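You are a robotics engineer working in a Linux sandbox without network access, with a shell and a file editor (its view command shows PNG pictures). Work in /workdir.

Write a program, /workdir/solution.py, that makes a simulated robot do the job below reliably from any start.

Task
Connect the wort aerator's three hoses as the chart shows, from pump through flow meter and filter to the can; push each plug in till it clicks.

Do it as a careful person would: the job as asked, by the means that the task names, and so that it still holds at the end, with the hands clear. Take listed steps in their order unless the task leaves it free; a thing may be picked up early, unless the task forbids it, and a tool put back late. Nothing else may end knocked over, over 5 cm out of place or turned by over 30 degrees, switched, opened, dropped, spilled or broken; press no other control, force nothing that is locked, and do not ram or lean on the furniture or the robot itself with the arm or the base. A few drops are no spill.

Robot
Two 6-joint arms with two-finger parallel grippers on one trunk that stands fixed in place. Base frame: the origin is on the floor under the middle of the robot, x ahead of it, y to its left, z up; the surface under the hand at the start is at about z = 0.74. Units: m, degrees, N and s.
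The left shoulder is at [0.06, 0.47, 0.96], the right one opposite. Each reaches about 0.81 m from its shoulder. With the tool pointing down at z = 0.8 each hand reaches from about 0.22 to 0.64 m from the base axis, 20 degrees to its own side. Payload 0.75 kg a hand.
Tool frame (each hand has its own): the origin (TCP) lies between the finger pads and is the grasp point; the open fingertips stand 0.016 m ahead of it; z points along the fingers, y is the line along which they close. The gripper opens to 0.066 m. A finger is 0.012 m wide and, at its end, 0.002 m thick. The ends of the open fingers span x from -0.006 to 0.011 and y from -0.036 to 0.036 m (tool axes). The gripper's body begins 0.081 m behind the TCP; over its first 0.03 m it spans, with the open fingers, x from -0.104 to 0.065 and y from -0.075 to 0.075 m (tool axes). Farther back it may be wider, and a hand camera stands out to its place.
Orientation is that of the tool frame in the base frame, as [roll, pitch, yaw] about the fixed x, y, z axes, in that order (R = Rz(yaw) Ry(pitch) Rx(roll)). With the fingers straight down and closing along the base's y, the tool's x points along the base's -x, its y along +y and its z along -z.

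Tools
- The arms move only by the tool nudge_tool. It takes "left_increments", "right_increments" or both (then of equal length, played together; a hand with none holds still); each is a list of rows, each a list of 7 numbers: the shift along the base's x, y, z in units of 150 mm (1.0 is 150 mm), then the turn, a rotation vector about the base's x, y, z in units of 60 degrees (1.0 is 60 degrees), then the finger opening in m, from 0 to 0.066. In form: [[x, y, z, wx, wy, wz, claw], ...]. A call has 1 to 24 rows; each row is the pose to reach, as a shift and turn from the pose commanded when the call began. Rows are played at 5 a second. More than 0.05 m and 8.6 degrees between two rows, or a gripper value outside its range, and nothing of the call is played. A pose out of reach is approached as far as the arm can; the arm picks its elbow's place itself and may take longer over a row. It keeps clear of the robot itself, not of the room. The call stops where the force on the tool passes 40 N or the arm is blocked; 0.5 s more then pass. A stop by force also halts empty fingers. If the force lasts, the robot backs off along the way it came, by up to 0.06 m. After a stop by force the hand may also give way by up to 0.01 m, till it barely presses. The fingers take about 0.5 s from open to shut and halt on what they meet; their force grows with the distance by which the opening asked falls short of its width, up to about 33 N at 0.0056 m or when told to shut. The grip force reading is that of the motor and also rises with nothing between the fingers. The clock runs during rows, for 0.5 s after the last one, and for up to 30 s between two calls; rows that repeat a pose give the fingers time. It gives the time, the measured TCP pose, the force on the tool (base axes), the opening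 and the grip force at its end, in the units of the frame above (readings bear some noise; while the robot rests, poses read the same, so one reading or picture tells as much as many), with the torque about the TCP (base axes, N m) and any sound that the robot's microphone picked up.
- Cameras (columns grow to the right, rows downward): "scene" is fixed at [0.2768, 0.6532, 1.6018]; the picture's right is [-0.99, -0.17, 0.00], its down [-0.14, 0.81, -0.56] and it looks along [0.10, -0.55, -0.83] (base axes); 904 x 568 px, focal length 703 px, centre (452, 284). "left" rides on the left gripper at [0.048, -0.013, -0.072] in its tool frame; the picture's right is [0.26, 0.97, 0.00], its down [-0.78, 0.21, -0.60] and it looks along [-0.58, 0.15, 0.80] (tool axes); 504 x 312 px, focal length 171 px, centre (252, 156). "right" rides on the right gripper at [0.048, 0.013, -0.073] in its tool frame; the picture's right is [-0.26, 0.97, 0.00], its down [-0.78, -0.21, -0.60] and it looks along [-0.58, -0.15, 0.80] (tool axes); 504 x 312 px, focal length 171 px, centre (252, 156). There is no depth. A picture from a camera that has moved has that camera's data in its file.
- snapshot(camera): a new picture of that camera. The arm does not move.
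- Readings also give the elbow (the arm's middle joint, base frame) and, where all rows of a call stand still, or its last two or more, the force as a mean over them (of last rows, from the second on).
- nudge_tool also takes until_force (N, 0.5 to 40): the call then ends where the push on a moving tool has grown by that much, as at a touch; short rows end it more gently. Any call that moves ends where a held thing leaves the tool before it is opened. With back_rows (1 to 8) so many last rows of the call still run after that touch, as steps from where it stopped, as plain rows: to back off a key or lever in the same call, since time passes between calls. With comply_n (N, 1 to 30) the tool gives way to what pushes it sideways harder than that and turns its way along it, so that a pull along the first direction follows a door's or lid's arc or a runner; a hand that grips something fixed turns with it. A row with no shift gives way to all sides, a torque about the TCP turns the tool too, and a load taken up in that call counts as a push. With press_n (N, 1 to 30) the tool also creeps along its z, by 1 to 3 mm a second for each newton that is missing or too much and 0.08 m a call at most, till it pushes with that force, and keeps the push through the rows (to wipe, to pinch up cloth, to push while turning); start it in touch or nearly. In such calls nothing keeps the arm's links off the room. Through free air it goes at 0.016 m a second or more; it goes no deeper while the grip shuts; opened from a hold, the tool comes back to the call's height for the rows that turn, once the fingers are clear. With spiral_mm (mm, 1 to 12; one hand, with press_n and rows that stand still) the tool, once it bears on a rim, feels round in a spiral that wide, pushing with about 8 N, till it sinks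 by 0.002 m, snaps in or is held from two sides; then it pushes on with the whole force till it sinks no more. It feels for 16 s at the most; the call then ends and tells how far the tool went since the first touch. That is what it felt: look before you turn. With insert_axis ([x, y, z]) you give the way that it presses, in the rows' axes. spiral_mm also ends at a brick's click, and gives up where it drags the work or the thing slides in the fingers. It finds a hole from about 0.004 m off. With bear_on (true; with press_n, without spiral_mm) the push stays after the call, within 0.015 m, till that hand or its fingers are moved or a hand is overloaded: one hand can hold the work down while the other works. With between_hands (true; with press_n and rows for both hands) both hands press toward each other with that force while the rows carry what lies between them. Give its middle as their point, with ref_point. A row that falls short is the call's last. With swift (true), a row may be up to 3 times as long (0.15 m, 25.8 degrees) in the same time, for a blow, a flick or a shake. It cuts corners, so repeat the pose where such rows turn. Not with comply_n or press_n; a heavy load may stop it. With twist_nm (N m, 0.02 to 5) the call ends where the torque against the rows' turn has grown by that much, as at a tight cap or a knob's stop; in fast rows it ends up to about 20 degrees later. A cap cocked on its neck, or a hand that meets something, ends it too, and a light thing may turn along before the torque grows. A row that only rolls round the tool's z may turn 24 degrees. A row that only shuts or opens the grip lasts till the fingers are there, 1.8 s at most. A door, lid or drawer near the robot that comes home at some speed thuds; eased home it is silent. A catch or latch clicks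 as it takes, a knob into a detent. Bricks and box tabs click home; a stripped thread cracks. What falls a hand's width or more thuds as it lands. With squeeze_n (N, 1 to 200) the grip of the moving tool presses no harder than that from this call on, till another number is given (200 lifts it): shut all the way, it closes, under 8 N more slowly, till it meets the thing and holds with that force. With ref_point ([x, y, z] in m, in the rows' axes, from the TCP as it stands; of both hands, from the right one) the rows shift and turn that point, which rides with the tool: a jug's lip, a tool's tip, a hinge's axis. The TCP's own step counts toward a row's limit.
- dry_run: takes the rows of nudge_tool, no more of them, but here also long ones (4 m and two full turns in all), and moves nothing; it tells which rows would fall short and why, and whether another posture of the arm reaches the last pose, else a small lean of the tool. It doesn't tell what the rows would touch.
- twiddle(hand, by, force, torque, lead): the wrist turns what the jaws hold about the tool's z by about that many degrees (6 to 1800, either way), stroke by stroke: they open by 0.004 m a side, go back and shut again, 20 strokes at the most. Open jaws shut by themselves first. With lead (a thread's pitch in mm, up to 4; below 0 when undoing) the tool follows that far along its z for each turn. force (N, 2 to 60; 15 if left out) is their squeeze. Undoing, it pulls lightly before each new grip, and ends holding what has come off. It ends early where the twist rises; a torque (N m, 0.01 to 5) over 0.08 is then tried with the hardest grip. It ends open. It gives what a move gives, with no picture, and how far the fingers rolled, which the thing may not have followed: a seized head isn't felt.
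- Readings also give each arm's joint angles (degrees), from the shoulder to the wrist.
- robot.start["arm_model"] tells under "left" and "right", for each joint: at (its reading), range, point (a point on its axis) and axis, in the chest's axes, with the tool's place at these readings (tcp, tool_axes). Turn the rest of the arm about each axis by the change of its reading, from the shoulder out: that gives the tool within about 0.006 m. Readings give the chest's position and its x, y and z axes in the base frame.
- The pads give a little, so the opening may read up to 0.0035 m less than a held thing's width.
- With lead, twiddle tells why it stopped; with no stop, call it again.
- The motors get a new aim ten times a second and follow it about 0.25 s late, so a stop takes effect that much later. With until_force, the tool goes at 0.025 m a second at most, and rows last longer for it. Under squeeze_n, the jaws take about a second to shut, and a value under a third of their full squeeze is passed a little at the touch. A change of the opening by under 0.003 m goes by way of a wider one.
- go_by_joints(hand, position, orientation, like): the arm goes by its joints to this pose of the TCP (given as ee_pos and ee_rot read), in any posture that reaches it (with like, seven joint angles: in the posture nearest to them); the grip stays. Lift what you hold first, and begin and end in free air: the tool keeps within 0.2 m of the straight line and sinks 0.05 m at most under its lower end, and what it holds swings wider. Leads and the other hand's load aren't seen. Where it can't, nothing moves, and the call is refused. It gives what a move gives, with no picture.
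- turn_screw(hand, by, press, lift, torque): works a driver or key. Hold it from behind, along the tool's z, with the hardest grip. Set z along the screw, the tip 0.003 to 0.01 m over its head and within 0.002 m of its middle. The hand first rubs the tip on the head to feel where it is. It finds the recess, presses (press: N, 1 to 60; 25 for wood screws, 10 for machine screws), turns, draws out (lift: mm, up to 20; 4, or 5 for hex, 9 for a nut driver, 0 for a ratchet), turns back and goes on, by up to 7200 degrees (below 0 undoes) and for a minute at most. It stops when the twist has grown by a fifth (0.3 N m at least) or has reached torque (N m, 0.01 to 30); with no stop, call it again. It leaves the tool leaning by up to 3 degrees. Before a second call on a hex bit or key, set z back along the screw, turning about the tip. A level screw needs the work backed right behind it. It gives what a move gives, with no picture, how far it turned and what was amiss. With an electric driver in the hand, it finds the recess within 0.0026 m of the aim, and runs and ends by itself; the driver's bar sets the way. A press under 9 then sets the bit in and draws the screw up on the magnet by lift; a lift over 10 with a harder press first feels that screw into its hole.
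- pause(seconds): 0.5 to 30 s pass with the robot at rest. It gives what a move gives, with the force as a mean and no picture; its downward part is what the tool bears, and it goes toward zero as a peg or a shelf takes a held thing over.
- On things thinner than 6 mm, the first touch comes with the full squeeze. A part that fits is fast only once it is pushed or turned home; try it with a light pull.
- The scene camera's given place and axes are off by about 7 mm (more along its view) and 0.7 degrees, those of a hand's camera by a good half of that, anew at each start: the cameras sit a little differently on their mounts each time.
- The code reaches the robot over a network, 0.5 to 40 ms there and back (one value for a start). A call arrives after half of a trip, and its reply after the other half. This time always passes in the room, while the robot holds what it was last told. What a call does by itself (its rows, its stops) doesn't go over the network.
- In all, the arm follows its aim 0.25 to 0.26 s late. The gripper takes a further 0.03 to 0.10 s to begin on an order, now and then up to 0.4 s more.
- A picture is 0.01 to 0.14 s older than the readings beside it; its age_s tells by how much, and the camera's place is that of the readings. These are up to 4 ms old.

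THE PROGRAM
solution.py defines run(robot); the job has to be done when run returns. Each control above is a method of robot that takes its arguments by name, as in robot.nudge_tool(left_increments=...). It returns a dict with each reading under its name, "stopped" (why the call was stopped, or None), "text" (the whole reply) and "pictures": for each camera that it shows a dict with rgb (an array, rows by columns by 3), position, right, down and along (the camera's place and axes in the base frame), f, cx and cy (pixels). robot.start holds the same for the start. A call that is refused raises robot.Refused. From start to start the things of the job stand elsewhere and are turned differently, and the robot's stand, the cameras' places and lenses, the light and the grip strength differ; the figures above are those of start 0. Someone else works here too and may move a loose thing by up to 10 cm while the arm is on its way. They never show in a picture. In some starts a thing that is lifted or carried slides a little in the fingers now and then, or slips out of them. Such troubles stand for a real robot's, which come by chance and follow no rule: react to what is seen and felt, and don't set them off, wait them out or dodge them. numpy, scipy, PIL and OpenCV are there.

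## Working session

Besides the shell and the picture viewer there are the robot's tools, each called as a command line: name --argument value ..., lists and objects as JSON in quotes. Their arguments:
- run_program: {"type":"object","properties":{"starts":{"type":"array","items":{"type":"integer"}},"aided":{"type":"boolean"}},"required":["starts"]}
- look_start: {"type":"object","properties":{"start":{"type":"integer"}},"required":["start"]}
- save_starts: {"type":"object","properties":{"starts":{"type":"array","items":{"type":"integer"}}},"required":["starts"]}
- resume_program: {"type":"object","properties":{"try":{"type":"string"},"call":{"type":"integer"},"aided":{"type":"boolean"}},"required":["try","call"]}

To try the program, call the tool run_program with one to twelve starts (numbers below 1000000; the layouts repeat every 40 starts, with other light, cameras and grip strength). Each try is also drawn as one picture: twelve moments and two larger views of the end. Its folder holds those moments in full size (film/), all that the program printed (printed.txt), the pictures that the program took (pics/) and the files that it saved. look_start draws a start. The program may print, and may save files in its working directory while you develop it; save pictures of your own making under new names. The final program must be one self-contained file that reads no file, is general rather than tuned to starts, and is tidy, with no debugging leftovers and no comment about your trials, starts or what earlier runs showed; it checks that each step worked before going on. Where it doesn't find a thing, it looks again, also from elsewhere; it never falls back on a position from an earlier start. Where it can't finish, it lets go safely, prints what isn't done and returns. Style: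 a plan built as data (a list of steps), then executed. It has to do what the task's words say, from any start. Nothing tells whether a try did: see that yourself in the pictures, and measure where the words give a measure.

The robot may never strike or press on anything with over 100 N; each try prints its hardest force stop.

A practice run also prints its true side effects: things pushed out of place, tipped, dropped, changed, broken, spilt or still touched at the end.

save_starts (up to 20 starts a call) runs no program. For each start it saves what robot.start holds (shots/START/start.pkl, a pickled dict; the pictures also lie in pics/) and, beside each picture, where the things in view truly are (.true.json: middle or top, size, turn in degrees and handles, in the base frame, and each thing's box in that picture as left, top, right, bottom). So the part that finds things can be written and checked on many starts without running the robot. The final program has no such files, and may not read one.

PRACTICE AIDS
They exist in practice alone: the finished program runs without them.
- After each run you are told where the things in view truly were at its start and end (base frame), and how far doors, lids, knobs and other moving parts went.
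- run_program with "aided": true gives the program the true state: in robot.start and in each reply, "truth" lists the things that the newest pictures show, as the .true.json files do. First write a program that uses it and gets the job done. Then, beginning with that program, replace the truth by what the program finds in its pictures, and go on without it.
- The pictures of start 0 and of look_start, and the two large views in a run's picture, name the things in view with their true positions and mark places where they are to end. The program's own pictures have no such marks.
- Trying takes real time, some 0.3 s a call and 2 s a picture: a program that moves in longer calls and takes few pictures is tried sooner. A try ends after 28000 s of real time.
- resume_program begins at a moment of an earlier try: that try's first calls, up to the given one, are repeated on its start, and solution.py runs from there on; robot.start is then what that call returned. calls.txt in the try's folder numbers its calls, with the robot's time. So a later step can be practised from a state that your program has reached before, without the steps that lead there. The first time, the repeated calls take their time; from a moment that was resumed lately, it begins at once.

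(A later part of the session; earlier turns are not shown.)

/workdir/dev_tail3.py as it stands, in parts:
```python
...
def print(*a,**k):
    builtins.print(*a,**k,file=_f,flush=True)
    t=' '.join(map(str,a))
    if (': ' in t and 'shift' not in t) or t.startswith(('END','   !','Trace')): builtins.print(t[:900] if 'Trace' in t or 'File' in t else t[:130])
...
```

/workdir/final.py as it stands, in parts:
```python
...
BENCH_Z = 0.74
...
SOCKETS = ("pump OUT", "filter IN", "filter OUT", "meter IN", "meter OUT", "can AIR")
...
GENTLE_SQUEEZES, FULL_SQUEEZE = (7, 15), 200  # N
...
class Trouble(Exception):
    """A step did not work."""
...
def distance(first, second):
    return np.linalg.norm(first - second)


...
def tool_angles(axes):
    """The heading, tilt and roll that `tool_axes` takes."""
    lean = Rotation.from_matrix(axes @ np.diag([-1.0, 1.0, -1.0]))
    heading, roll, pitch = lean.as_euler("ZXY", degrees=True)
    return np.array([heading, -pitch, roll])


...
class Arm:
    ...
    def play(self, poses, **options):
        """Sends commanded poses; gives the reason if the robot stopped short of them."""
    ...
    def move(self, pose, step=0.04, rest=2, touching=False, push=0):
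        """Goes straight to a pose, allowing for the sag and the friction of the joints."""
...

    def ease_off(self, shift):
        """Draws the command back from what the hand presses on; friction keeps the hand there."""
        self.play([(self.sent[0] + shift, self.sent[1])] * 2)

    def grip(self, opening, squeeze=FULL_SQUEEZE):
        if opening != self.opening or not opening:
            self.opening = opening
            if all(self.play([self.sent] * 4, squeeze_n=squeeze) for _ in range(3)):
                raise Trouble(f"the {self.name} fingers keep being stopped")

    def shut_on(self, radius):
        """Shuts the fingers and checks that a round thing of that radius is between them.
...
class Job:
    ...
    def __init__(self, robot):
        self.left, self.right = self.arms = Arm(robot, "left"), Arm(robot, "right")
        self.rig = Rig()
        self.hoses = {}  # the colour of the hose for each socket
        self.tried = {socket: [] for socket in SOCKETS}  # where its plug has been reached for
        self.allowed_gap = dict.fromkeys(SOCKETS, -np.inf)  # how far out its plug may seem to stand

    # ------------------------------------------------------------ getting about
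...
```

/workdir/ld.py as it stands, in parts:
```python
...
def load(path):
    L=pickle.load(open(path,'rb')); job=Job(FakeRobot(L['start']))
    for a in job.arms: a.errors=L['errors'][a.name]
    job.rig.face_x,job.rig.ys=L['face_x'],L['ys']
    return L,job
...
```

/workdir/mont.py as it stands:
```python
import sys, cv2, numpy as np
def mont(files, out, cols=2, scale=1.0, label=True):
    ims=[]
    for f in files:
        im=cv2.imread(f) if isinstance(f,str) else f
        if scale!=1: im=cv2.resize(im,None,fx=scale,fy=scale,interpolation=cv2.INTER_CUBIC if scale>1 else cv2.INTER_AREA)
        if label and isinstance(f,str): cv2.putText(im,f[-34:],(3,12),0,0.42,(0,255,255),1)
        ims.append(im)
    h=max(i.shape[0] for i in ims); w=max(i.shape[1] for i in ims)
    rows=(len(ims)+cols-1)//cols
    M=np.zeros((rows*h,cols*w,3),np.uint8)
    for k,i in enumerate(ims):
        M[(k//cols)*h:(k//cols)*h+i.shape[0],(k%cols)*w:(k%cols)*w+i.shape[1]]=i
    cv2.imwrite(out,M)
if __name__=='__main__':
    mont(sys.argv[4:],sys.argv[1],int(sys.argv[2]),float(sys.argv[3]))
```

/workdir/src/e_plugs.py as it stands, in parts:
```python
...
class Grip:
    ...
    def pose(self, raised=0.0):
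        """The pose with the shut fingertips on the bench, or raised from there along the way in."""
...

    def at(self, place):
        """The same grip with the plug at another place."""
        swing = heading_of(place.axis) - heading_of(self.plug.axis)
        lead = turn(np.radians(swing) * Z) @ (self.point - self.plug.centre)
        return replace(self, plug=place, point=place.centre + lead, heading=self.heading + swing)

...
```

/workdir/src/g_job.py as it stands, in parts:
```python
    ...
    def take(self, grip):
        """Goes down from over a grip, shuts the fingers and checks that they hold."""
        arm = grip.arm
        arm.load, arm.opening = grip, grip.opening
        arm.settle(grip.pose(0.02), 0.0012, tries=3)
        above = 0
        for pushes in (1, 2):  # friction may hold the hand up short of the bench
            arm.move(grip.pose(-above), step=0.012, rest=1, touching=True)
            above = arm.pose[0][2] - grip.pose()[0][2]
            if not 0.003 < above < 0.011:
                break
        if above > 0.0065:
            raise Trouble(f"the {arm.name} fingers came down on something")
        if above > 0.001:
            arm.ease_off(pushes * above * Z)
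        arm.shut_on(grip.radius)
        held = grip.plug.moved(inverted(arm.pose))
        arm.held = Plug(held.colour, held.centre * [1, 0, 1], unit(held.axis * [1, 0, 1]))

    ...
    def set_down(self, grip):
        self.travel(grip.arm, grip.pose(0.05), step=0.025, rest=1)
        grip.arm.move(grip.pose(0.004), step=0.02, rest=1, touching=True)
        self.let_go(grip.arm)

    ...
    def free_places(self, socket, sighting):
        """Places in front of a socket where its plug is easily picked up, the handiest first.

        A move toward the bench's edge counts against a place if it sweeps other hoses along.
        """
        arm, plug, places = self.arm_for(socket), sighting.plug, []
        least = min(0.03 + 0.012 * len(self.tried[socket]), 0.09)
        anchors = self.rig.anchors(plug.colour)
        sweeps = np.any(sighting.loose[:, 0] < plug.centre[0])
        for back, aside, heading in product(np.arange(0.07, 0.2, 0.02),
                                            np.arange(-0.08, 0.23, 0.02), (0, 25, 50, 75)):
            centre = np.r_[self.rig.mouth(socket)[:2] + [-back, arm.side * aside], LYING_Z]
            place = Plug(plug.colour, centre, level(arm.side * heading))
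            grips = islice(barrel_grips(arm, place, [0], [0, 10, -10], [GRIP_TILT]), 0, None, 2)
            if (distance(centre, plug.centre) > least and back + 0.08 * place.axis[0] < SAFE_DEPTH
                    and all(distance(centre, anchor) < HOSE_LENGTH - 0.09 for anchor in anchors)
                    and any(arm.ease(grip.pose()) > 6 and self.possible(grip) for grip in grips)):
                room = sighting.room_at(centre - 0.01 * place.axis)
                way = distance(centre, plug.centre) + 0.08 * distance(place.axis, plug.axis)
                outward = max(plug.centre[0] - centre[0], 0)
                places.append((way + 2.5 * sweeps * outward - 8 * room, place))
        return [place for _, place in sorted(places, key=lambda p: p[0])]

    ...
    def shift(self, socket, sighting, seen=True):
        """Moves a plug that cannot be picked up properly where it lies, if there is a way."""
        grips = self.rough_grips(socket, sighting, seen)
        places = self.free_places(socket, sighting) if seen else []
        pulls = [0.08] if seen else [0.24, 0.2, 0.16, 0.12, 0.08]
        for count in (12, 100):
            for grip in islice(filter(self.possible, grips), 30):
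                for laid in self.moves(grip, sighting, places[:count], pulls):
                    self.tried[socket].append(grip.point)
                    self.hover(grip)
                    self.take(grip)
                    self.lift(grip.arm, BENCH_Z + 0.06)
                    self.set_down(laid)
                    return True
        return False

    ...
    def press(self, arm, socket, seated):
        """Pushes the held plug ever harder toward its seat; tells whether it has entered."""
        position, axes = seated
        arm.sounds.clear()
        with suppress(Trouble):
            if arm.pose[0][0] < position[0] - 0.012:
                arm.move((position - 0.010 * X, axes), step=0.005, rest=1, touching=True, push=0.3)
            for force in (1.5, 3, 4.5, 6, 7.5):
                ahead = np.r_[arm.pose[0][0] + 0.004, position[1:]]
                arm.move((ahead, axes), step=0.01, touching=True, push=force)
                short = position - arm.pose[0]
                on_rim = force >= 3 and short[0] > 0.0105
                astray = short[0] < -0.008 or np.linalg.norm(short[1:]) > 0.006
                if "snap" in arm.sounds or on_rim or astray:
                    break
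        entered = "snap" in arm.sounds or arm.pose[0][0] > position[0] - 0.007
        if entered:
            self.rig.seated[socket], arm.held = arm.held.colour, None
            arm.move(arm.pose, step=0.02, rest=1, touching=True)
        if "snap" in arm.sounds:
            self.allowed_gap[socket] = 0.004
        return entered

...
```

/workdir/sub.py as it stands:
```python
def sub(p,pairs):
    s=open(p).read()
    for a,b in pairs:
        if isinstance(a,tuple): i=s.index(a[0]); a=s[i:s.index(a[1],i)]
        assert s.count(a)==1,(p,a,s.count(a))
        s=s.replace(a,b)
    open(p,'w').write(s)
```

View /workdir/runs/048_start83/film.png

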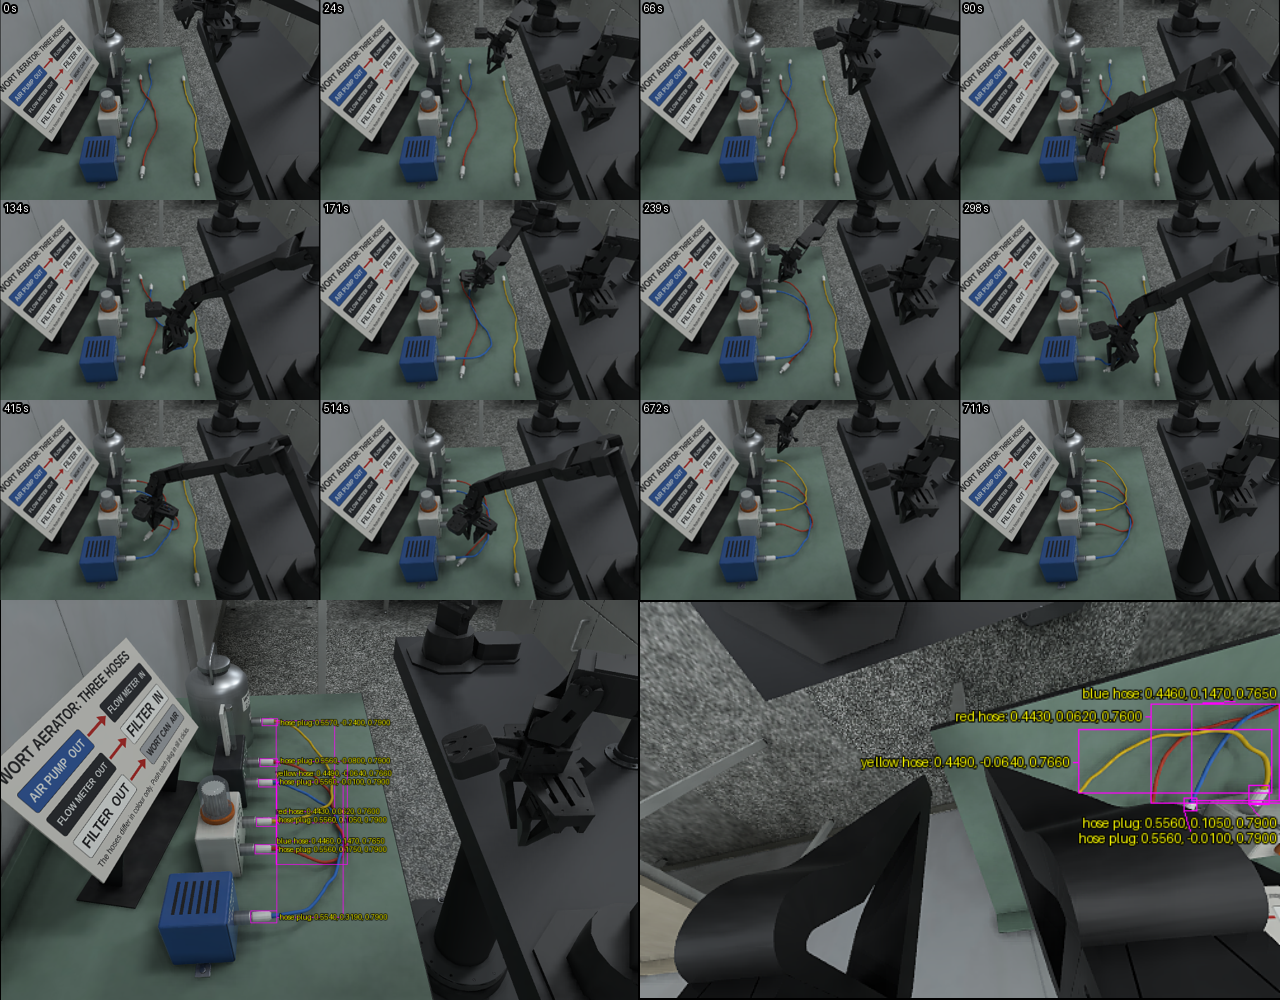

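```bash
cd /workdir && python - <<'E'
from sub import sub
sub('src/b_arm.py',[
(('    def ease_off(self, shift):','    def grip(self'),'''    def touch_down(self, pose):
        """Sets the fingertips on the bench without pressing; gives how far above it they stay.

        Friction may hold the hand up short of the bench, so it is given a second push.
        """
        above = 0
        for pushes in (1, 2):
            self.move((pose[0] - above * Z, pose[1]), step=0.012, rest=1, touching=True)
            above = self.pose[0][2] - pose[0][2]
            if not 0.003 < above < 0.01:
                break
        if above > 0.001:
            self.play([(self.sent[0] + pushes * above * Z, self.sent[1])] * 2)
        return above

'''),
])
sub('src/e_plugs.py',[
('''    def at(self, place):''','''    def landing(self, opening):
        """The pose with the lower fingertip on the bench while the fingers are still apart."""
        return self.pose((opening / 2 - self.radius - 0.001) * abs(np.sin(np.radians(self.roll))))

    def at(self, place):'''),
])
sub('src/g_job.py',[
(('        above = 0\n','        arm.shut_on(grip.radius)'),'''        if arm.touch_down(grip.landing(grip.opening)) > 0.0065:
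            raise Trouble(f"the {arm.name} fingers came down on something")
        if abs(grip.roll) > 10:  # a rolled hand has to sink further as its fingers close
            for opening in np.arange(grip.opening - 0.007, 2 * grip.radius + 0.003, -0.007):
                arm.grip(opening, GENTLE_SQUEEZES[0])
                arm.touch_down(grip.landing(opening))
'''),
('''                places.append((way + 2.5 * sweeps * outward - 8 * room, place))
''','''                again = sum(distance(centre, earlier) < 0.06 for earlier in self.laid[socket])
                places.append((way + 2.5 * sweeps * outward - 8 * room + 0.1 * again, place))
'''),
('''        A move toward the bench's edge counts against a place if it sweeps other hoses along.
''','''        A move toward the bench's edge counts against a place if it sweeps other hoses along,
        and so does having laid the plug there before: its hose may spring back from there.
'''),
('''                    self.set_down(laid)
''','''                    self.set_down(laid)
                    self.laid[socket].append(laid.plug.centre)
'''),
('''                ahead = np.r_[arm.pose[0][0] + 0.004, position[1:]]
''','''                clicked, ahead = "snap" in arm.sounds, np.r_[arm.pose[0][0] + 0.004, position[1:]]
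'''),
('''                if "snap" in arm.sounds or on_rim or astray:
''','''                if clicked or on_rim or astray:
'''),
('''        """Pushes the held plug ever harder toward its seat; tells whether it has entered."""
''','''        """Pushes the held plug ever harder, once more after its click; tells whether it went in."""
'''),
])
sub('src/f_job.py',[
('''  # where its plug has been reached for
''','''  # where its plug has been reached for
        self.laid = {socket: [] for socket in SOCKETS}  # where its plug has been moved to
'''),
])
E
grep -n ease_off src/*.py; sh build.sh; awk 'length>100' final.py
```

```text
(no output)
```

run_program --starts '[83,203,243,166,211,193,188,149,150,151]'

```text
start 83: the program ran to its end; ended at 577 s after 344 calls; force stops 0; side effects: none; picture: runs/049_start83/film.png
truly, at the start (base frame, m): yellow hose middle [0.317, 0.121, 0.744]; hose plug middle [0.34, 0.382, 0.748], turned 177.0 degrees; hose plug middle [0.316, -0.141, 0.748], turned -2.0 degrees; red hose middle [0.486, 0.093, 0.746]; hose plug middle [0.513, 0.347, 0.748], turned 173.0 degrees; hose plug middle [0.52, -0.161, 0.748], turned 2.0 degrees; blue hose middle [0.502, -0.033, 0.744]; hose plug middle [0.561, 0.221, 0.748], turned 175.0 degrees; hose plug middle [0.471, -0.291, 0.748], turned -6.0 degrees
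truly, at the end (base frame, m): yellow hose middle [0.447, -0.065, 0.77]; hose plug middle [0.556, 0.105, 0.79], turned 85.0 degrees; hose plug middle [0.556, -0.24, 0.79], turned -99.0 degrees; red hose middle [0.432, 0.044, 0.76]; hose plug middle [0.556, 0.175, 0.79], turned 76.0 degrees; hose plug middle [0.556, -0.08, 0.79], turned 90.0 degrees; blue hose middle [0.446, 0.153, 0.762]; hose plug middle [0.556, 0.32, 0.79], turned 87.0 degrees; hose plug middle [0.556, -0.01, 0.79], turned 93.0 degrees
  held:  [-5.3 -0.4  1.8] pitch 1.9
  brush: t=292 filter IN
END t=577 6 snaps 6 pics 53 cpu 49

start 203: the program ran to its end; ended at 611 s after 372 calls; force stops 0; side effects: none; picture: runs/049_start203/film.png
truly, at the start (base frame, m): yellow hose middle [0.317, 0.121, 0.744]; hose plug middle [0.34, 0.382, 0.748], turned 177.0 degrees; hose plug middle [0.316, -0.141, 0.748], turned -2.0 degrees; red hose middle [0.486, 0.093, 0.746]; hose plug middle [0.513, 0.347, 0.748], turned 173.0 degrees; hose plug middle [0.52, -0.161, 0.748], turned 2.0 degrees; blue hose middle [0.502, -0.033, 0.744]; hose plug middle [0.561, 0.221, 0.748], turned 175.0 degrees; hose plug middle [0.471, -0.291, 0.748], turned -6.0 degrees
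truly, at the end (base frame, m): yellow hose middle [0.447, -0.065, 0.769]; hose plug middle [0.556, 0.105, 0.79], turned 51.0 degrees; hose plug middle [0.556, -0.24, 0.79], turned -100.0 degrees; red hose middle [0.432, 0.047, 0.76]; hose plug middle [0.556, 0.175, 0.79], turned 84.0 degrees; hose plug middle [0.556, -0.08, 0.79], turned 91.0 degrees; blue hose middle [0.448, 0.163, 0.77]; hose plug middle [0.557, 0.32, 0.79], turned 90.0 degrees; hose plug middle [0.556, -0.01, 0.79], turned 92.0 degrees
  brush: t=278 filter IN
  push_on: t=551 pump OUT 1.0
END t=611 6 snaps 6 pics 53 cpu 50

start 243: the program ran to its end; ended at 505 s after 300 calls; force stops 0; side effects: none; picture: runs/049_start243/film.png
truly, at the start (base frame, m): yellow hose middle [0.317, 0.121, 0.744]; hose plug middle [0.34, 0.382, 0.748], turned 177.0 degrees; hose plug middle [0.316, -0.141, 0.748], turned -2.0 degrees; red hose middle [0.486, 0.093, 0.746]; hose plug middle [0.513, 0.347, 0.748], turned 173.0 degrees; hose plug middle [0.52, -0.161, 0.748], turned 2.0 degrees; blue hose middle [0.502, -0.033, 0.744]; hose plug middle [0.561, 0.221, 0.748], turned 175.0 degrees; hose plug middle [0.471, -0.291, 0.748], turned -6.0 degrees
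truly, at the end (base frame, m): yellow hose middle [0.449, -0.065, 0.765]; hose plug middle [0.556, 0.105, 0.79], turned 75.0 degrees; hose plug middle [0.556, -0.24, 0.79], turned -92.0 degrees; red hose middle [0.441, 0.068, 0.764]; hose plug middle [0.557, 0.175, 0.79], turned 90.0 degrees; hose plug middle [0.556, -0.08, 0.79], turned 90.0 degrees; blue hose middle [0.446, 0.144, 0.76]; hose plug middle [0.556, 0.32, 0.79], turned 89.0 degrees; hose plug middle [0.556, -0.01, 0.79], turned 91.0 degrees
  brush: t=287 filter IN
END t=505 6 snaps 6 pics 49 cpu 43

start 166: the program ran to its end; ended at 571 s after 332 calls; force stops 0; side effects: none; picture: runs/049_start166/film.png
truly, at the start (base frame, m): yellow hose middle [0.427, 0.235, 0.744]; hose plug middle [0.451, 0.495, 0.748], turned 176.0 degrees; hose plug middle [0.426, -0.027, 0.748], turned -2.0 degrees; red hose middle [0.485, 0.118, 0.744]; hose plug middle [0.462, 0.378, 0.748], turned -173.0 degrees; hose plug middle [0.53, -0.14, 0.748], turned 8.0 degrees; blue hose middle [0.564, 0.137, 0.744]; hose plug middle [0.562, 0.399, 0.748], turned -178.0 degrees; hose plug middle [0.59, -0.124, 0.748], turned 3.0 degrees
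truly, at the end (base frame, m): yellow hose middle [0.447, -0.015, 0.769]; hose plug middle [0.556, 0.155, 0.79], turned -74.0 degrees; hose plug middle [0.556, -0.19, 0.79], turned -92.0 degrees; red hose middle [0.433, 0.095, 0.761]; hose plug middle [0.556, 0.225, 0.79], turned -78.0 degrees; hose plug middle [0.556, -0.03, 0.79], turned 102.0 degrees; blue hose middle [0.445, 0.206, 0.766]; hose plug middle [0.556, 0.37, 0.79], turned 89.0 degrees; hose plug middle [0.556, 0.04, 0.79], turned -90.0 degrees
END t=571 6 snaps 6 pics 51 cpu 50

start 211: the program ran to its end; ended at 526 s after 317 calls; force stops 0; side effects: none; picture: runs/049_start211/film.png
truly, at the start (base frame, m): yellow hose middle [0.398, 0.137, 0.745]; hose plug middle [0.369, 0.395, 0.748], turned 9.0 degrees; hose plug middle [0.46, -0.115, 0.748], turned -170.0 degrees; red hose middle [0.408, -0.021, 0.744]; hose plug middle [0.48, 0.23, 0.748], turned 169.0 degrees; hose plug middle [0.357, -0.278, 0.748], turned -9.0 degrees; blue hose middle [0.368, -0.077, 0.746]; hose plug middle [0.409, 0.166, 0.748], turned -41.0 degrees; hose plug middle [0.414, -0.328, 0.748], turned 2.0 degrees
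truly, at the end (base frame, m): yellow hose middle [0.406, 0.007, 0.761]; hose plug middle [0.506, 0.125, 0.79], turned -90.0 degrees; hose plug middle [0.506, -0.13, 0.79], turned 92.0 degrees; red hose middle [0.401, 0.087, 0.764]; hose plug middle [0.506, 0.27, 0.79], turned 89.0 degrees; hose plug middle [0.506, -0.06, 0.79], turned -112.0 degrees; blue hose middle [0.405, -0.103, 0.767]; hose plug middle [0.506, 0.055, 0.789], turned 82.0 degrees
  brush: t=207 meter OUT
END t=526 6 snaps 6 pics 51 cpu 46

start 193: the program ran to its end; ended at 511 s after 311 calls; force stops 0; side effects: none; picture: runs/049_start193/film.png
truly, at the start (base frame, m): yellow hose middle [0.346, -0.002, 0.744]; hose plug middle [0.33, 0.26, 0.748], turned -175.0 degrees; hose plug middle [0.379, -0.261, 0.748], turned -177.0 degrees; red hose middle [0.384, -0.06, 0.744]; hose plug middle [0.398, 0.201, 0.748], turned 179.0 degrees; hose plug middle [0.396, -0.321, 0.748], turned 0.0 degrees; blue hose middle [0.404, -0.145, 0.744]; hose plug middle [0.378, 0.116, 0.748], turned -34.0 degrees; hose plug middle [0.44, -0.404, 0.748], turned 6.0 degrees; hose chart middle [0.68, -0.031, 0.898], turned -102.0 degrees
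truly, at the end (base frame, m): yellow hose middle [0.348, -0.213, 0.771]; hose plug middle [0.456, -0.045, 0.79], turned -66.0 degrees; hose plug middle [0.456, -0.39, 0.79], turned -90.0 degrees; red hose middle [0.332, -0.105, 0.76]; hose plug middle [0.456, 0.025, 0.79], turned -80.0 degrees; hose plug middle [0.456, -0.23, 0.79], turned -166.0 degrees; blue hose middle [0.346, -0.002, 0.768]; hose plug middle [0.456, 0.17, 0.79], turned -89.0 degrees; hose plug middle [0.456, -0.16, 0.79], turned 88.0 degrees
END t=511 6 snaps 6 pics 52 cpu 47

start 188: the program ran to its end; ended at 500 s after 294 calls; force stops 0; side effects: none; picture: runs/049_start188/film.png
truly, at the start (base frame, m): yellow hose middle [0.427, 0.125, 0.745]; hose plug middle [0.396, 0.383, 0.748], turned 9.0 degrees; hose plug middle [0.485, -0.129, 0.748], turned -172.0 degrees; red hose middle [0.415, 0.03, 0.747]; hose plug middle [0.469, 0.273, 0.75], turned -64.0 degrees; hose plug middle [0.477, -0.213, 0.748], turned -152.0 degrees; blue hose middle [0.469, -0.025, 0.744]; hose plug middle [0.451, 0.234, 0.748], turned -167.0 degrees; hose plug middle [0.508, -0.283, 0.748], turned 7.0 degrees
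truly, at the end (base frame, m): yellow hose middle [0.394, -0.016, 0.763]; hose plug middle [0.506, 0.125, 0.79], turned 88.0 degrees; hose plug middle [0.506, -0.13, 0.79], turned 91.0 degrees; red hose middle [0.405, -0.101, 0.77]; hose plug middle [0.506, 0.055, 0.79], turned 90.0 degrees; hose plug middle [0.506, -0.29, 0.79], turned 94.0 degrees; blue hose middle [0.401, 0.085, 0.767]; hose plug middle [0.506, 0.27, 0.79], turned 47.0 degrees; hose plug middle [0.506, -0.06, 0.79], turned -96.0 degrees
END t=500 6 snaps 6 pics 50 cpu 46

start 149: the program ran to its end; ended at 417 s after 257 calls; force stops 0; side effects: none; picture: runs/049_start149/film.png
truly, at the start (base frame, m): yellow hose middle [0.348, 0.013, 0.744]; hose plug middle [0.329, 0.273, 0.748], turned -171.0 degrees; hose plug middle [0.393, -0.244, 0.748], turned 7.0 degrees; red hose middle [0.296, -0.067, 0.744]; hose plug middle [0.31, 0.194, 0.748], turned 5.0 degrees; hose plug middle [0.289, -0.329, 0.748], turned -3.0 degrees; blue hose middle [0.355, -0.072, 0.746]; hose plug middle [0.391, 0.185, 0.748], turned 178.0 degrees; hose plug middle [0.355, -0.332, 0.748], turned -1.0 degrees
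truly, at the end (base frame, m): yellow hose middle [0.346, 0.055, 0.763]; hose plug middle [0.456, 0.22, 0.79], turned 89.0 degrees; hose plug middle [0.456, -0.11, 0.79], turned -90.0 degrees; red hose middle [0.348, -0.165, 0.768]; hose plug middle [0.456, 0.005, 0.789], turned -12.0 degrees; hose plug middle [0.457, -0.34, 0.79], turned 91.0 degrees; blue hose middle [0.332, -0.054, 0.762]; hose plug middle [0.456, 0.075, 0.79], turned -4.0 degrees; hose plug middle [0.456, -0.18, 0.79], turned 91.0 degrees; funnel lid middle [0.305, 0.65, 0.752], turned -90.0 degrees; gasket ring middle [0.435, 0.598, 0.755], turned -90.0 degrees
END t=417 6 snaps 6 pics 46 cpu 35

start 150: the program ran to its end; ended at 446 s after 268 calls; force stops 1, the hardest at 40 N; side effects: none; picture: runs/049_start150/film.png
truly, at the start (base frame, m): yellow hose middle [0.374, 0.165, 0.744]; hose plug middle [0.422, 0.422, 0.748], turned 171.0 degrees; hose plug middle [0.349, -0.096, 0.748], turned -7.0 degrees; red hose middle [0.433, 0.097, 0.744]; hose plug middle [0.447, 0.359, 0.748], turned 179.0 degrees; hose plug middle [0.44, -0.164, 0.748], turned 0.0 degrees; blue hose middle [0.472, -0.013, 0.744]; hose plug middle [0.503, 0.247, 0.748], turned 175.0 degrees; hose plug middle [0.463, -0.275, 0.748], turned -4.0 degrees
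truly, at the end (base frame, m): yellow hose middle [0.447, -0.065, 0.768]; hose plug middle [0.556, 0.105, 0.79], turned 70.0 degrees; hose plug middle [0.556, -0.24, 0.79], turned -98.0 degrees; red hose middle [0.432, 0.046, 0.762]; hose plug middle [0.556, 0.175, 0.79], turned -86.0 degrees; hose plug middle [0.556, -0.08, 0.79], turned 93.0 degrees; blue hose middle [0.446, 0.155, 0.762]; hose plug middle [0.556, 0.32, 0.79], turned 87.0 degrees; hose plug middle [0.556, -0.01, 0.79], turned -96.0 degrees
   ! 248.8 right None stopped in row 4 (right hand): force at 40 N o0
END t=446 6 snaps 6 pics 46 cpu 35

start 151: the program ran to its end; ended at 537 s after 339 calls; force stops 3, the hardest at 41 N; side effects: none; picture: runs/049_start151/film.png
truly, at the start (base frame, m): yellow hose middle [0.328, 0.206, 0.744]; hose plug middle [0.341, 0.467, 0.748], turned 179.0 degrees; hose plug middle [0.339, -0.056, 0.748], turned 1.0 degrees; red hose middle [0.41, 0.093, 0.744]; hose plug middle [0.374, 0.352, 0.748], turned -170.0 degrees; hose plug middle [0.469, -0.162, 0.748], turned 11.0 degrees; blue hose middle [0.355, 0.091, 0.744]; hose plug middle [0.308, 0.347, 0.748], turned -42.0 degrees; hose plug middle [0.425, -0.162, 0.748], turned 13.0 degrees
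truly, at the end (base frame, m): yellow hose middle [0.348, -0.068, 0.769]; hose plug middle [0.456, 0.105, 0.79], turned 97.0 degrees; hose plug middle [0.456, -0.24, 0.79], turned -93.0 degrees; red hose middle [0.346, 0.154, 0.762]; hose plug middle [0.456, 0.32, 0.79], turned 90.0 degrees; hose plug middle [0.456, -0.01, 0.79], turned 94.0 degrees; blue hose middle [0.334, 0.031, 0.762]; hose plug middle [0.456, 0.175, 0.789], turned -76.0 degrees; hose plug middle [0.456, -0.08, 0.789], turned -102.0 degrees
   ! 391.5 right None stopped in row 6 (right hand): force at 41 N o66
plug into can AIR: the right arm stopped: stopped in row 6 (right hand): the force on the tool passed its limit at 41 N (the readi
   ! 392.9 right None stopped in row 5 (right hand): force at 40 N o66
plug into can AIR: the right arm stopped: stopped in row 5 (right hand): the force on the tool passed its limit at 40 N (the readi
   ! 394.3 right None stopped in row 5 (right hand): force at 40 N o66
plug into can AIR: the right arm stopped: stopped in row 5 (right hand): the force on the tool passed its limit at 40 N (the readi
  push_on: t=466 meter OUT 4.0
  push_on: t=501 filter IN 1.9
END t=537 6 snaps 6 pics 52 cpu 41
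```

```bash
cd /workdir && grep -E "press" runs/049_start150/dev.txt | cut -c1-180; cut -c1-170 runs/049_start151/dev.txt | grep -vE "gentle|zs" | sed -n '/^filter OUT/,$p' | head -38; python - <<'E'
from ld import *
np.set_printoptions(precision=1)
for run,lo,hi in (('049_start150',243,253),('049_start151',376,402)):
  L,job=load('runs/%s/log.pkl'%run); o=np.array([L['face_x'],L['ys']['pump OUT'],BENCH_Z]); print()
  for c in L['calls']:
    if lo<c['t']<hi: print('%.1f'%c['t'],c['arm'],1000*(c['pose'][0]-o),tool_angles(c['pose'][1]),c['F'],'w %.1f'%(1000*c['w']),c['stopped'] and c['stopped'][:20],c['heard'])
E
python - <<'E'
import cv2,glob
a=cv2.imread('/workdir/runs/049_start211/film.png')[600:,:640]; b=cv2.imread('/workdir/runs/049_start151/film.png')[400:600]
import numpy as np
cv2.imwrite('/workdir/view/a.png',np.vstack([np.hstack([a,cv2.imread('/workdir/runs/049_start151/film.png')[600:,:640]]),b]))
E
```

```text
  press t=102 True ['snap'] [-9.6  0.4 -0.2] [-4.8  0.3 -0.1] [-1.1  0.5 -0.2] [ 1.5  0.4 -0.5] [ 3.   0.2 -1.3] [ 2.7 -0.  -1.1]
  press t=200 True ['snap'] [-10.6  -0.1  -0.5] [-8.7 -0.1 -0.4] [-5.4 -0.3 -0.6] [-3.  -0.3 -0.6] [ 0.2 -0.2 -1. ] [ 0.6  0.3 -1.1] [ 0.3  0.1 -1. ]
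  press t=250 True ['snap'] [-10.9  -0.1   0.1] [-8.7 -0.1 -0.1] [-5.4 -0.6 -0.4] [-1.7 -0.6 -0.5] [ 0.8 -0.1 -0.7] [ 1.   0.3 -0.9] [ 1.1  0.6 -0.8]
  press t=299 True ['snap'] [-9.4 -0.1 -0.5] [-4.3 -0.1 -0.6] [ 0.5  0.1 -0.8] [ 1.3 -0.3 -1.1] [ 0.9 -0.5 -0.6]
  press t=349 True ['snap'] [-10.8   0.9   0.1] [-6.8  0.5 -0.9] [-4.1  0.5 -1. ] [-0.5  0.7 -1.1] [ 1.1  0.4 -1.4] [ 0.6  0.2 -1. ]
  press t=399 True ['snap'] [-9.5 -0.3  0.5] [-5.1 -0.5  0.7] [ 0.3 -0.5  0. ] [ 0.9 -0.1 -0.5] [ 0.6 -0.1 -0.4]
filter OUT yellow t=295
  take t=318 left r8 [-124.8  143.7] h91 t32 r0 o30 off [-0.3 -0.2  1.1] w 14.4 F 33
  held [-0.2 -0.2  0.1] pitch 0.2
  press t=340 True ['snap'] [-10.1   0.   -0.3] [-8.   0.5 -0.5] [-5.   0.4 -0.9] [-1.3  1.1 -1. ] [ 0.6  0.9 -1. ] [ 0.9  0.6 -1.2] [ 0.5 -0.  -1. ]
  gap -0.3
can AIR yellow t=346
  shift: t=359 can AIR [-122.3 -399.6] h-90 True
  take t=379 right r3 [-121.5 -339.8] h-87 t10 r0 o24 off [-0.8 -0.4  0.7] w 3.7 F 33
  set down [-144.3 -421.3] h-72
   ! 391.5 right None stopped in row 6 (right hand): force at 41 N o66
plug into can AIR: the right arm stopped: stopped in row 6 (right hand): the force on the tool passed its limit at 41 N (the readings are from after the stop); the comman
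   ! 392.9 right None stopped in row 5 (right hand): force at 40 N o66
plug into can AIR: the right arm stopped: stopped in row 5 (right hand): the force on the tool passed its limit at 40 N (the readings are from after the stop); the comman
   ! 394.3 right None stopped in row 5 (right hand): force at 40 N o66
plug into can AIR: the right arm stopped: stopped in row 5 (right hand): the force on the tool passed its limit at 40 N (the readings are from after the stop); the comman
  take t=414 right r8 [-125.6 -485.1] h-54 t32 r0 o30 off [1.3 1.7 3.2] w 14.9 F 33
  held [-1.6  0.   0.3] pitch 0.6
  press t=429 False [] [-12.1   2.3  -2.3] [-11.8   3.   -2.2] [-11.7   2.9  -2.1]
  held [ 0.4  0.1 -0.6] pitch -0.4
  press t=445 True ['snap'] [-10.9   0.5   0.4] [-8.5  0.6  0.6] [-5.1  0.8  0.3] [-1.3  0.7  0.3] [0.3 0.9 0.1] [0.2 1.  0.3]
  gap 0.3
pump OUT red t=451
  gap 0.6
meter IN red t=457
  gap -0.1
meter OUT blue t=464
  gap 4.0
  push_on: t=466 meter OUT 4.0
  press t=489 True [] [-3.3  0.1 -0.3] [-0.5 -0.1 -0.3] [-0.1  0.1 -0.5] [ 0.   0.2 -0.7] [ 0.   0.7 -1.1] [-0.2  0.4 -0.8]
  gap 0.9
filter IN blue t=494
  gap 1.9
  push_on: t=501 filter IN 1.9
  press t=521 True [] [-0.1 -0.2 -1.2] [ 0.7  0.  -1.3] [ 1.4  0.1 -1.4] [ 1.6  0.2 -1.6] [ 1.8  0.3 -1.7] [ 1.2 -0.2 -1.8]
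  gap 0.6
filter OUT yellow t=526
  gap -0.7
can AIR yellow t=527

243.2 right [ -29.  -400.2   62.3] [ 0.4 30.8 -0.2] [-11.2, -9.0, 3.2] w 14.7 None None
244.5 right [ -25.7 -400.7   62. ] [ 0.9 31.2 -0.7] [-13.6, -9.2, 1.6] w 14.7 None None
246.1 right [ -21.9 -400.7   61.8] [ 1.3 31.4 -1.4] [-17.3, -7.6, 3.4] w 14.7 None None
247.6 right [ -19.4 -400.2   61.6] [ 1.1 31.6 -1.5] [-26.6, -12.4, 5.4] w 14.7 None snap
248.8 right [ -19.3 -399.8   61.4] [ 0.7 31.6 -2.1] [1.2, 2.8, 3.4] w 14.7 stopped in row 4 (ri None
249.7 right [ -19.2 -399.5   61.5] [ 0.1 31.1 -2.7] [-19.3, -17.4, 4.4] w 14.7 None None
251.0 right [ -16.1 -396.9   63.8] [ 0.6 32.  -2.3] [-3.8, -3.9, 1.8] w 26.5 None None
252.3 right [ -14.3 -395.4   92.7] [ 0.5 31.9 -2.6] [1.3, 0.8, -5.2] w 26.5 None None

377.5 right [-122.3 -339.4   20.2] [-87.    9.8  -0.1] [3.3, 5.8, 4.5] w 9.7 None None
379.1 right [-122.3 -339.6   20.2] [-87.    9.9  -0.1] [-2.6, -4.6, 2.6] w 3.7 None None
380.4 right [-121.7 -338.9   60.3] [-86.9   9.7   0.1] [6.2, 11.7, -4.0] w 3.7 None None
382.3 right [-143.3 -418.7   71. ] [-72.2   9.4   0.3] [6.0, 9.7, -4.0] w 3.7 None None
384.0 right [-143.6 -422.6   27.3] [-72.3   9.8   0.7] [2.3, 3.3, 3.2] w 3.7 None None
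386.0 right [-141.1 -422.8   26.9] [-72.3   9.7   1.1] [2.9, 4.3, -0.6] w 15.6 None None
387.3 right [-142.9 -422.9   57.4] [-72.6   9.7   1.1] [0.5, 1.6, -4.8] w 15.9 None None
388.2 right [-140.6 -423.1  101.5] [-72.6   9.7   1.4] [3.1, 1.5, -4.9] w 15.2 None None
389.9 right [-128.9 -425.8  105.2] [-73.6   9.4   2.4] [9.9, 7.5, -5.9] w 64.4 None None
391.5 right [-118.8 -433.5  140.8] [-66.    7.6   6.1] [5.6, 2.5, -5.8] w 62.7 stopped in row 6 (ri None
392.9 right [-115.9 -434.9  151.3] [-63.    7.    7.8] [5.1, 3.7, -4.2] w 64.5 stopped in row 5 (ri None
394.3 right [-123.5 -439.6  159.5] [-58.    6.9   7.5] [-4.2, -7.3, 0.4] w 62.0 stopped in row 5 (ri None
397.9 right [-237.3 -514.9  320.7] [-0.5  6.1  1.4] [0.3, 0.7, -4.2] w 66.0 None None
401.8 right [-132.5 -471.7  112.9] [-51.4  32.2   1.8] [-3.3, -7.8, 0.9] w 30.0 None None
```

View /workdir/view/a.png

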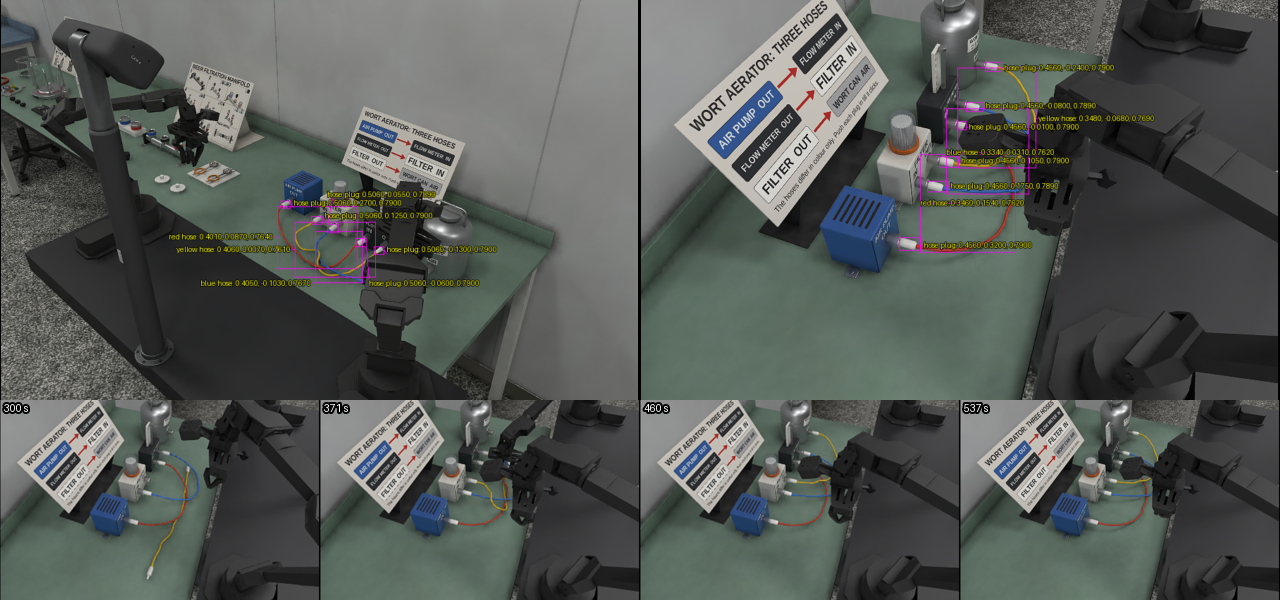

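```bash
cd /workdir && awk '{print substr($0,1,110)}' runs/049_start151/calls.txt | grep -E " 3(7[5-9]|8[0-9]|9[0-5])\." ; cp solution.py /tmp/dev_solution.py; cat > solution.py <<'E'
def run(robot):
    for c in ('scene','right','left'): robot.snapshot(camera=c)
E
```

```text
229 376.0 s nudge_tool
230 377.5 s nudge_tool
231 379.1 s nudge_tool
232 380.4 s nudge_tool
233 382.3 s nudge_tool
234 384.0 s nudge_tool
235 386.0 s nudge_tool
236 387.3 s nudge_tool
237 388.2 s nudge_tool
238 389.9 s nudge_tool
239 391.5 s nudge_tool
240 392.9 s nudge_tool
241 394.3 s nudge_tool
```

resume_program --try "049_start151" --call 234

```text
start 151: the program ran to its end; ended at 385 s after 3 calls; force stops 0; side effects: aer hose yellow is still touched; aer hose blue is still touched; picture: runs/050_start151/film.png
truly, at the start (base frame, m): yellow hose middle [0.328, 0.206, 0.744]; hose plug middle [0.341, 0.467, 0.748], turned 179.0 degrees; hose plug middle [0.339, -0.056, 0.748], turned 1.0 degrees; red hose middle [0.41, 0.093, 0.744]; hose plug middle [0.374, 0.352, 0.748], turned -170.0 degrees; hose plug middle [0.469, -0.162, 0.748], turned 11.0 degrees; blue hose middle [0.355, 0.091, 0.744]; hose plug middle [0.308, 0.347, 0.748], turned -42.0 degrees; hose plug middle [0.425, -0.162, 0.748], turned 13.0 degrees
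truly, at the end (base frame, m): yellow hose middle [0.305, 0.042, 0.758]; hose plug middle [0.456, 0.105, 0.79], turned 73.0 degrees; hose plug middle [0.334, -0.166, 0.749], turned -160.0 degrees; red hose middle [0.346, 0.155, 0.762]; hose plug middle [0.456, 0.32, 0.79], turned 89.0 degrees; hose plug middle [0.456, -0.01, 0.79], turned 93.0 degrees; blue hose middle [0.348, 0.004, 0.768]; hose plug middle [0.456, 0.175, 0.79], turned -81.0 degrees; hose plug middle [0.456, -0.08, 0.79], turned 110.0 degrees
```

resume_program --try "049_start151" --call 237

```text
start 151: the program ran to its end; ended at 389 s after 3 calls; force stops 0; side effects: aer hose blue is still touched; picture: runs/051_start151/film.png
truly, at the start (base frame, m): yellow hose middle [0.328, 0.206, 0.744]; hose plug middle [0.341, 0.467, 0.748], turned 179.0 degrees; hose plug middle [0.339, -0.056, 0.748], turned 1.0 degrees; red hose middle [0.41, 0.093, 0.744]; hose plug middle [0.374, 0.352, 0.748], turned -170.0 degrees; hose plug middle [0.469, -0.162, 0.748], turned 11.0 degrees; blue hose middle [0.355, 0.091, 0.744]; hose plug middle [0.308, 0.347, 0.748], turned -42.0 degrees; hose plug middle [0.425, -0.162, 0.748], turned 13.0 degrees
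truly, at the end (base frame, m): yellow hose middle [0.296, 0.035, 0.762]; hose plug middle [0.456, 0.105, 0.79], turned 73.0 degrees; hose plug middle [0.336, -0.166, 0.748], turned -159.0 degrees; red hose middle [0.346, 0.155, 0.762]; hose plug middle [0.456, 0.32, 0.79], turned 89.0 degrees; hose plug middle [0.456, -0.01, 0.79], turned 93.0 degrees; blue hose middle [0.35, 0.002, 0.804]; hose plug middle [0.456, 0.175, 0.79], turned -81.0 degrees; hose plug middle [0.456, -0.081, 0.79], turned 44.0 degrees
```

resume_program --try "049_start151" --call 239

```text
start 151: the program ran to its end; ended at 392 s after 3 calls; force stops 1, the hardest at 41 N; side effects: aer hose blue is still touched; picture: runs/052_start151/film.png
truly, at the start (base frame, m): yellow hose middle [0.328, 0.206, 0.744]; hose plug middle [0.341, 0.467, 0.748], turned 179.0 degrees; hose plug middle [0.339, -0.056, 0.748], turned 1.0 degrees; red hose middle [0.41, 0.093, 0.744]; hose plug middle [0.374, 0.352, 0.748], turned -170.0 degrees; hose plug middle [0.469, -0.162, 0.748], turned 11.0 degrees; blue hose middle [0.355, 0.091, 0.744]; hose plug middle [0.308, 0.347, 0.748], turned -42.0 degrees; hose plug middle [0.425, -0.162, 0.748], turned 13.0 degrees
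truly, at the end (base frame, m): yellow hose middle [0.297, 0.023, 0.781]; hose plug middle [0.456, 0.105, 0.79], turned 107.0 degrees; hose plug middle [0.334, -0.169, 0.748], turned -154.0 degrees; red hose middle [0.346, 0.155, 0.762]; hose plug middle [0.456, 0.32, 0.79], turned 89.0 degrees; hose plug middle [0.456, -0.01, 0.79], turned 93.0 degrees; blue hose middle [0.363, -0.017, 0.828]; hose plug middle [0.455, 0.173, 0.791], turned -97.0 degrees; hose plug middle [0.454, -0.082, 0.792], turned -5.0 degrees
```

```bash
cd /workdir && cp /tmp/dev_solution.py solution.py; python - <<'E'
import cv2,glob,numpy as np
rows=[]
for r in ('050','051','052'):
    f=sorted(glob.glob('runs/%s_start151/pics/*.png'%r)); print(f)
    s=cv2.imread([x for x in f if 'scene' in x][-1]); h=cv2.imread([x for x in f if 'right' in x][-1])
    rows.append(np.hstack([cv2.resize(s[60:268,330:666],(756,468),interpolation=cv2.INTER_CUBIC),cv2.resize(h,None,fx=1.5,fy=1.5)]))
cv2.imwrite('view/a.png',np.vstack(rows))
E
```

```text
['runs/050_start151/pics/273_scene.png', 'runs/050_start151/pics/274_right.png', 'runs/050_start151/pics/275_left.png']
['runs/051_start151/pics/277_scene.png', 'runs/051_start151/pics/278_right.png', 'runs/051_start151/pics/279_left.png']
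['runs/052_start151/pics/280_scene.png', 'runs/052_start151/pics/281_right.png', 'runs/052_start151/pics/282_left.png']
```

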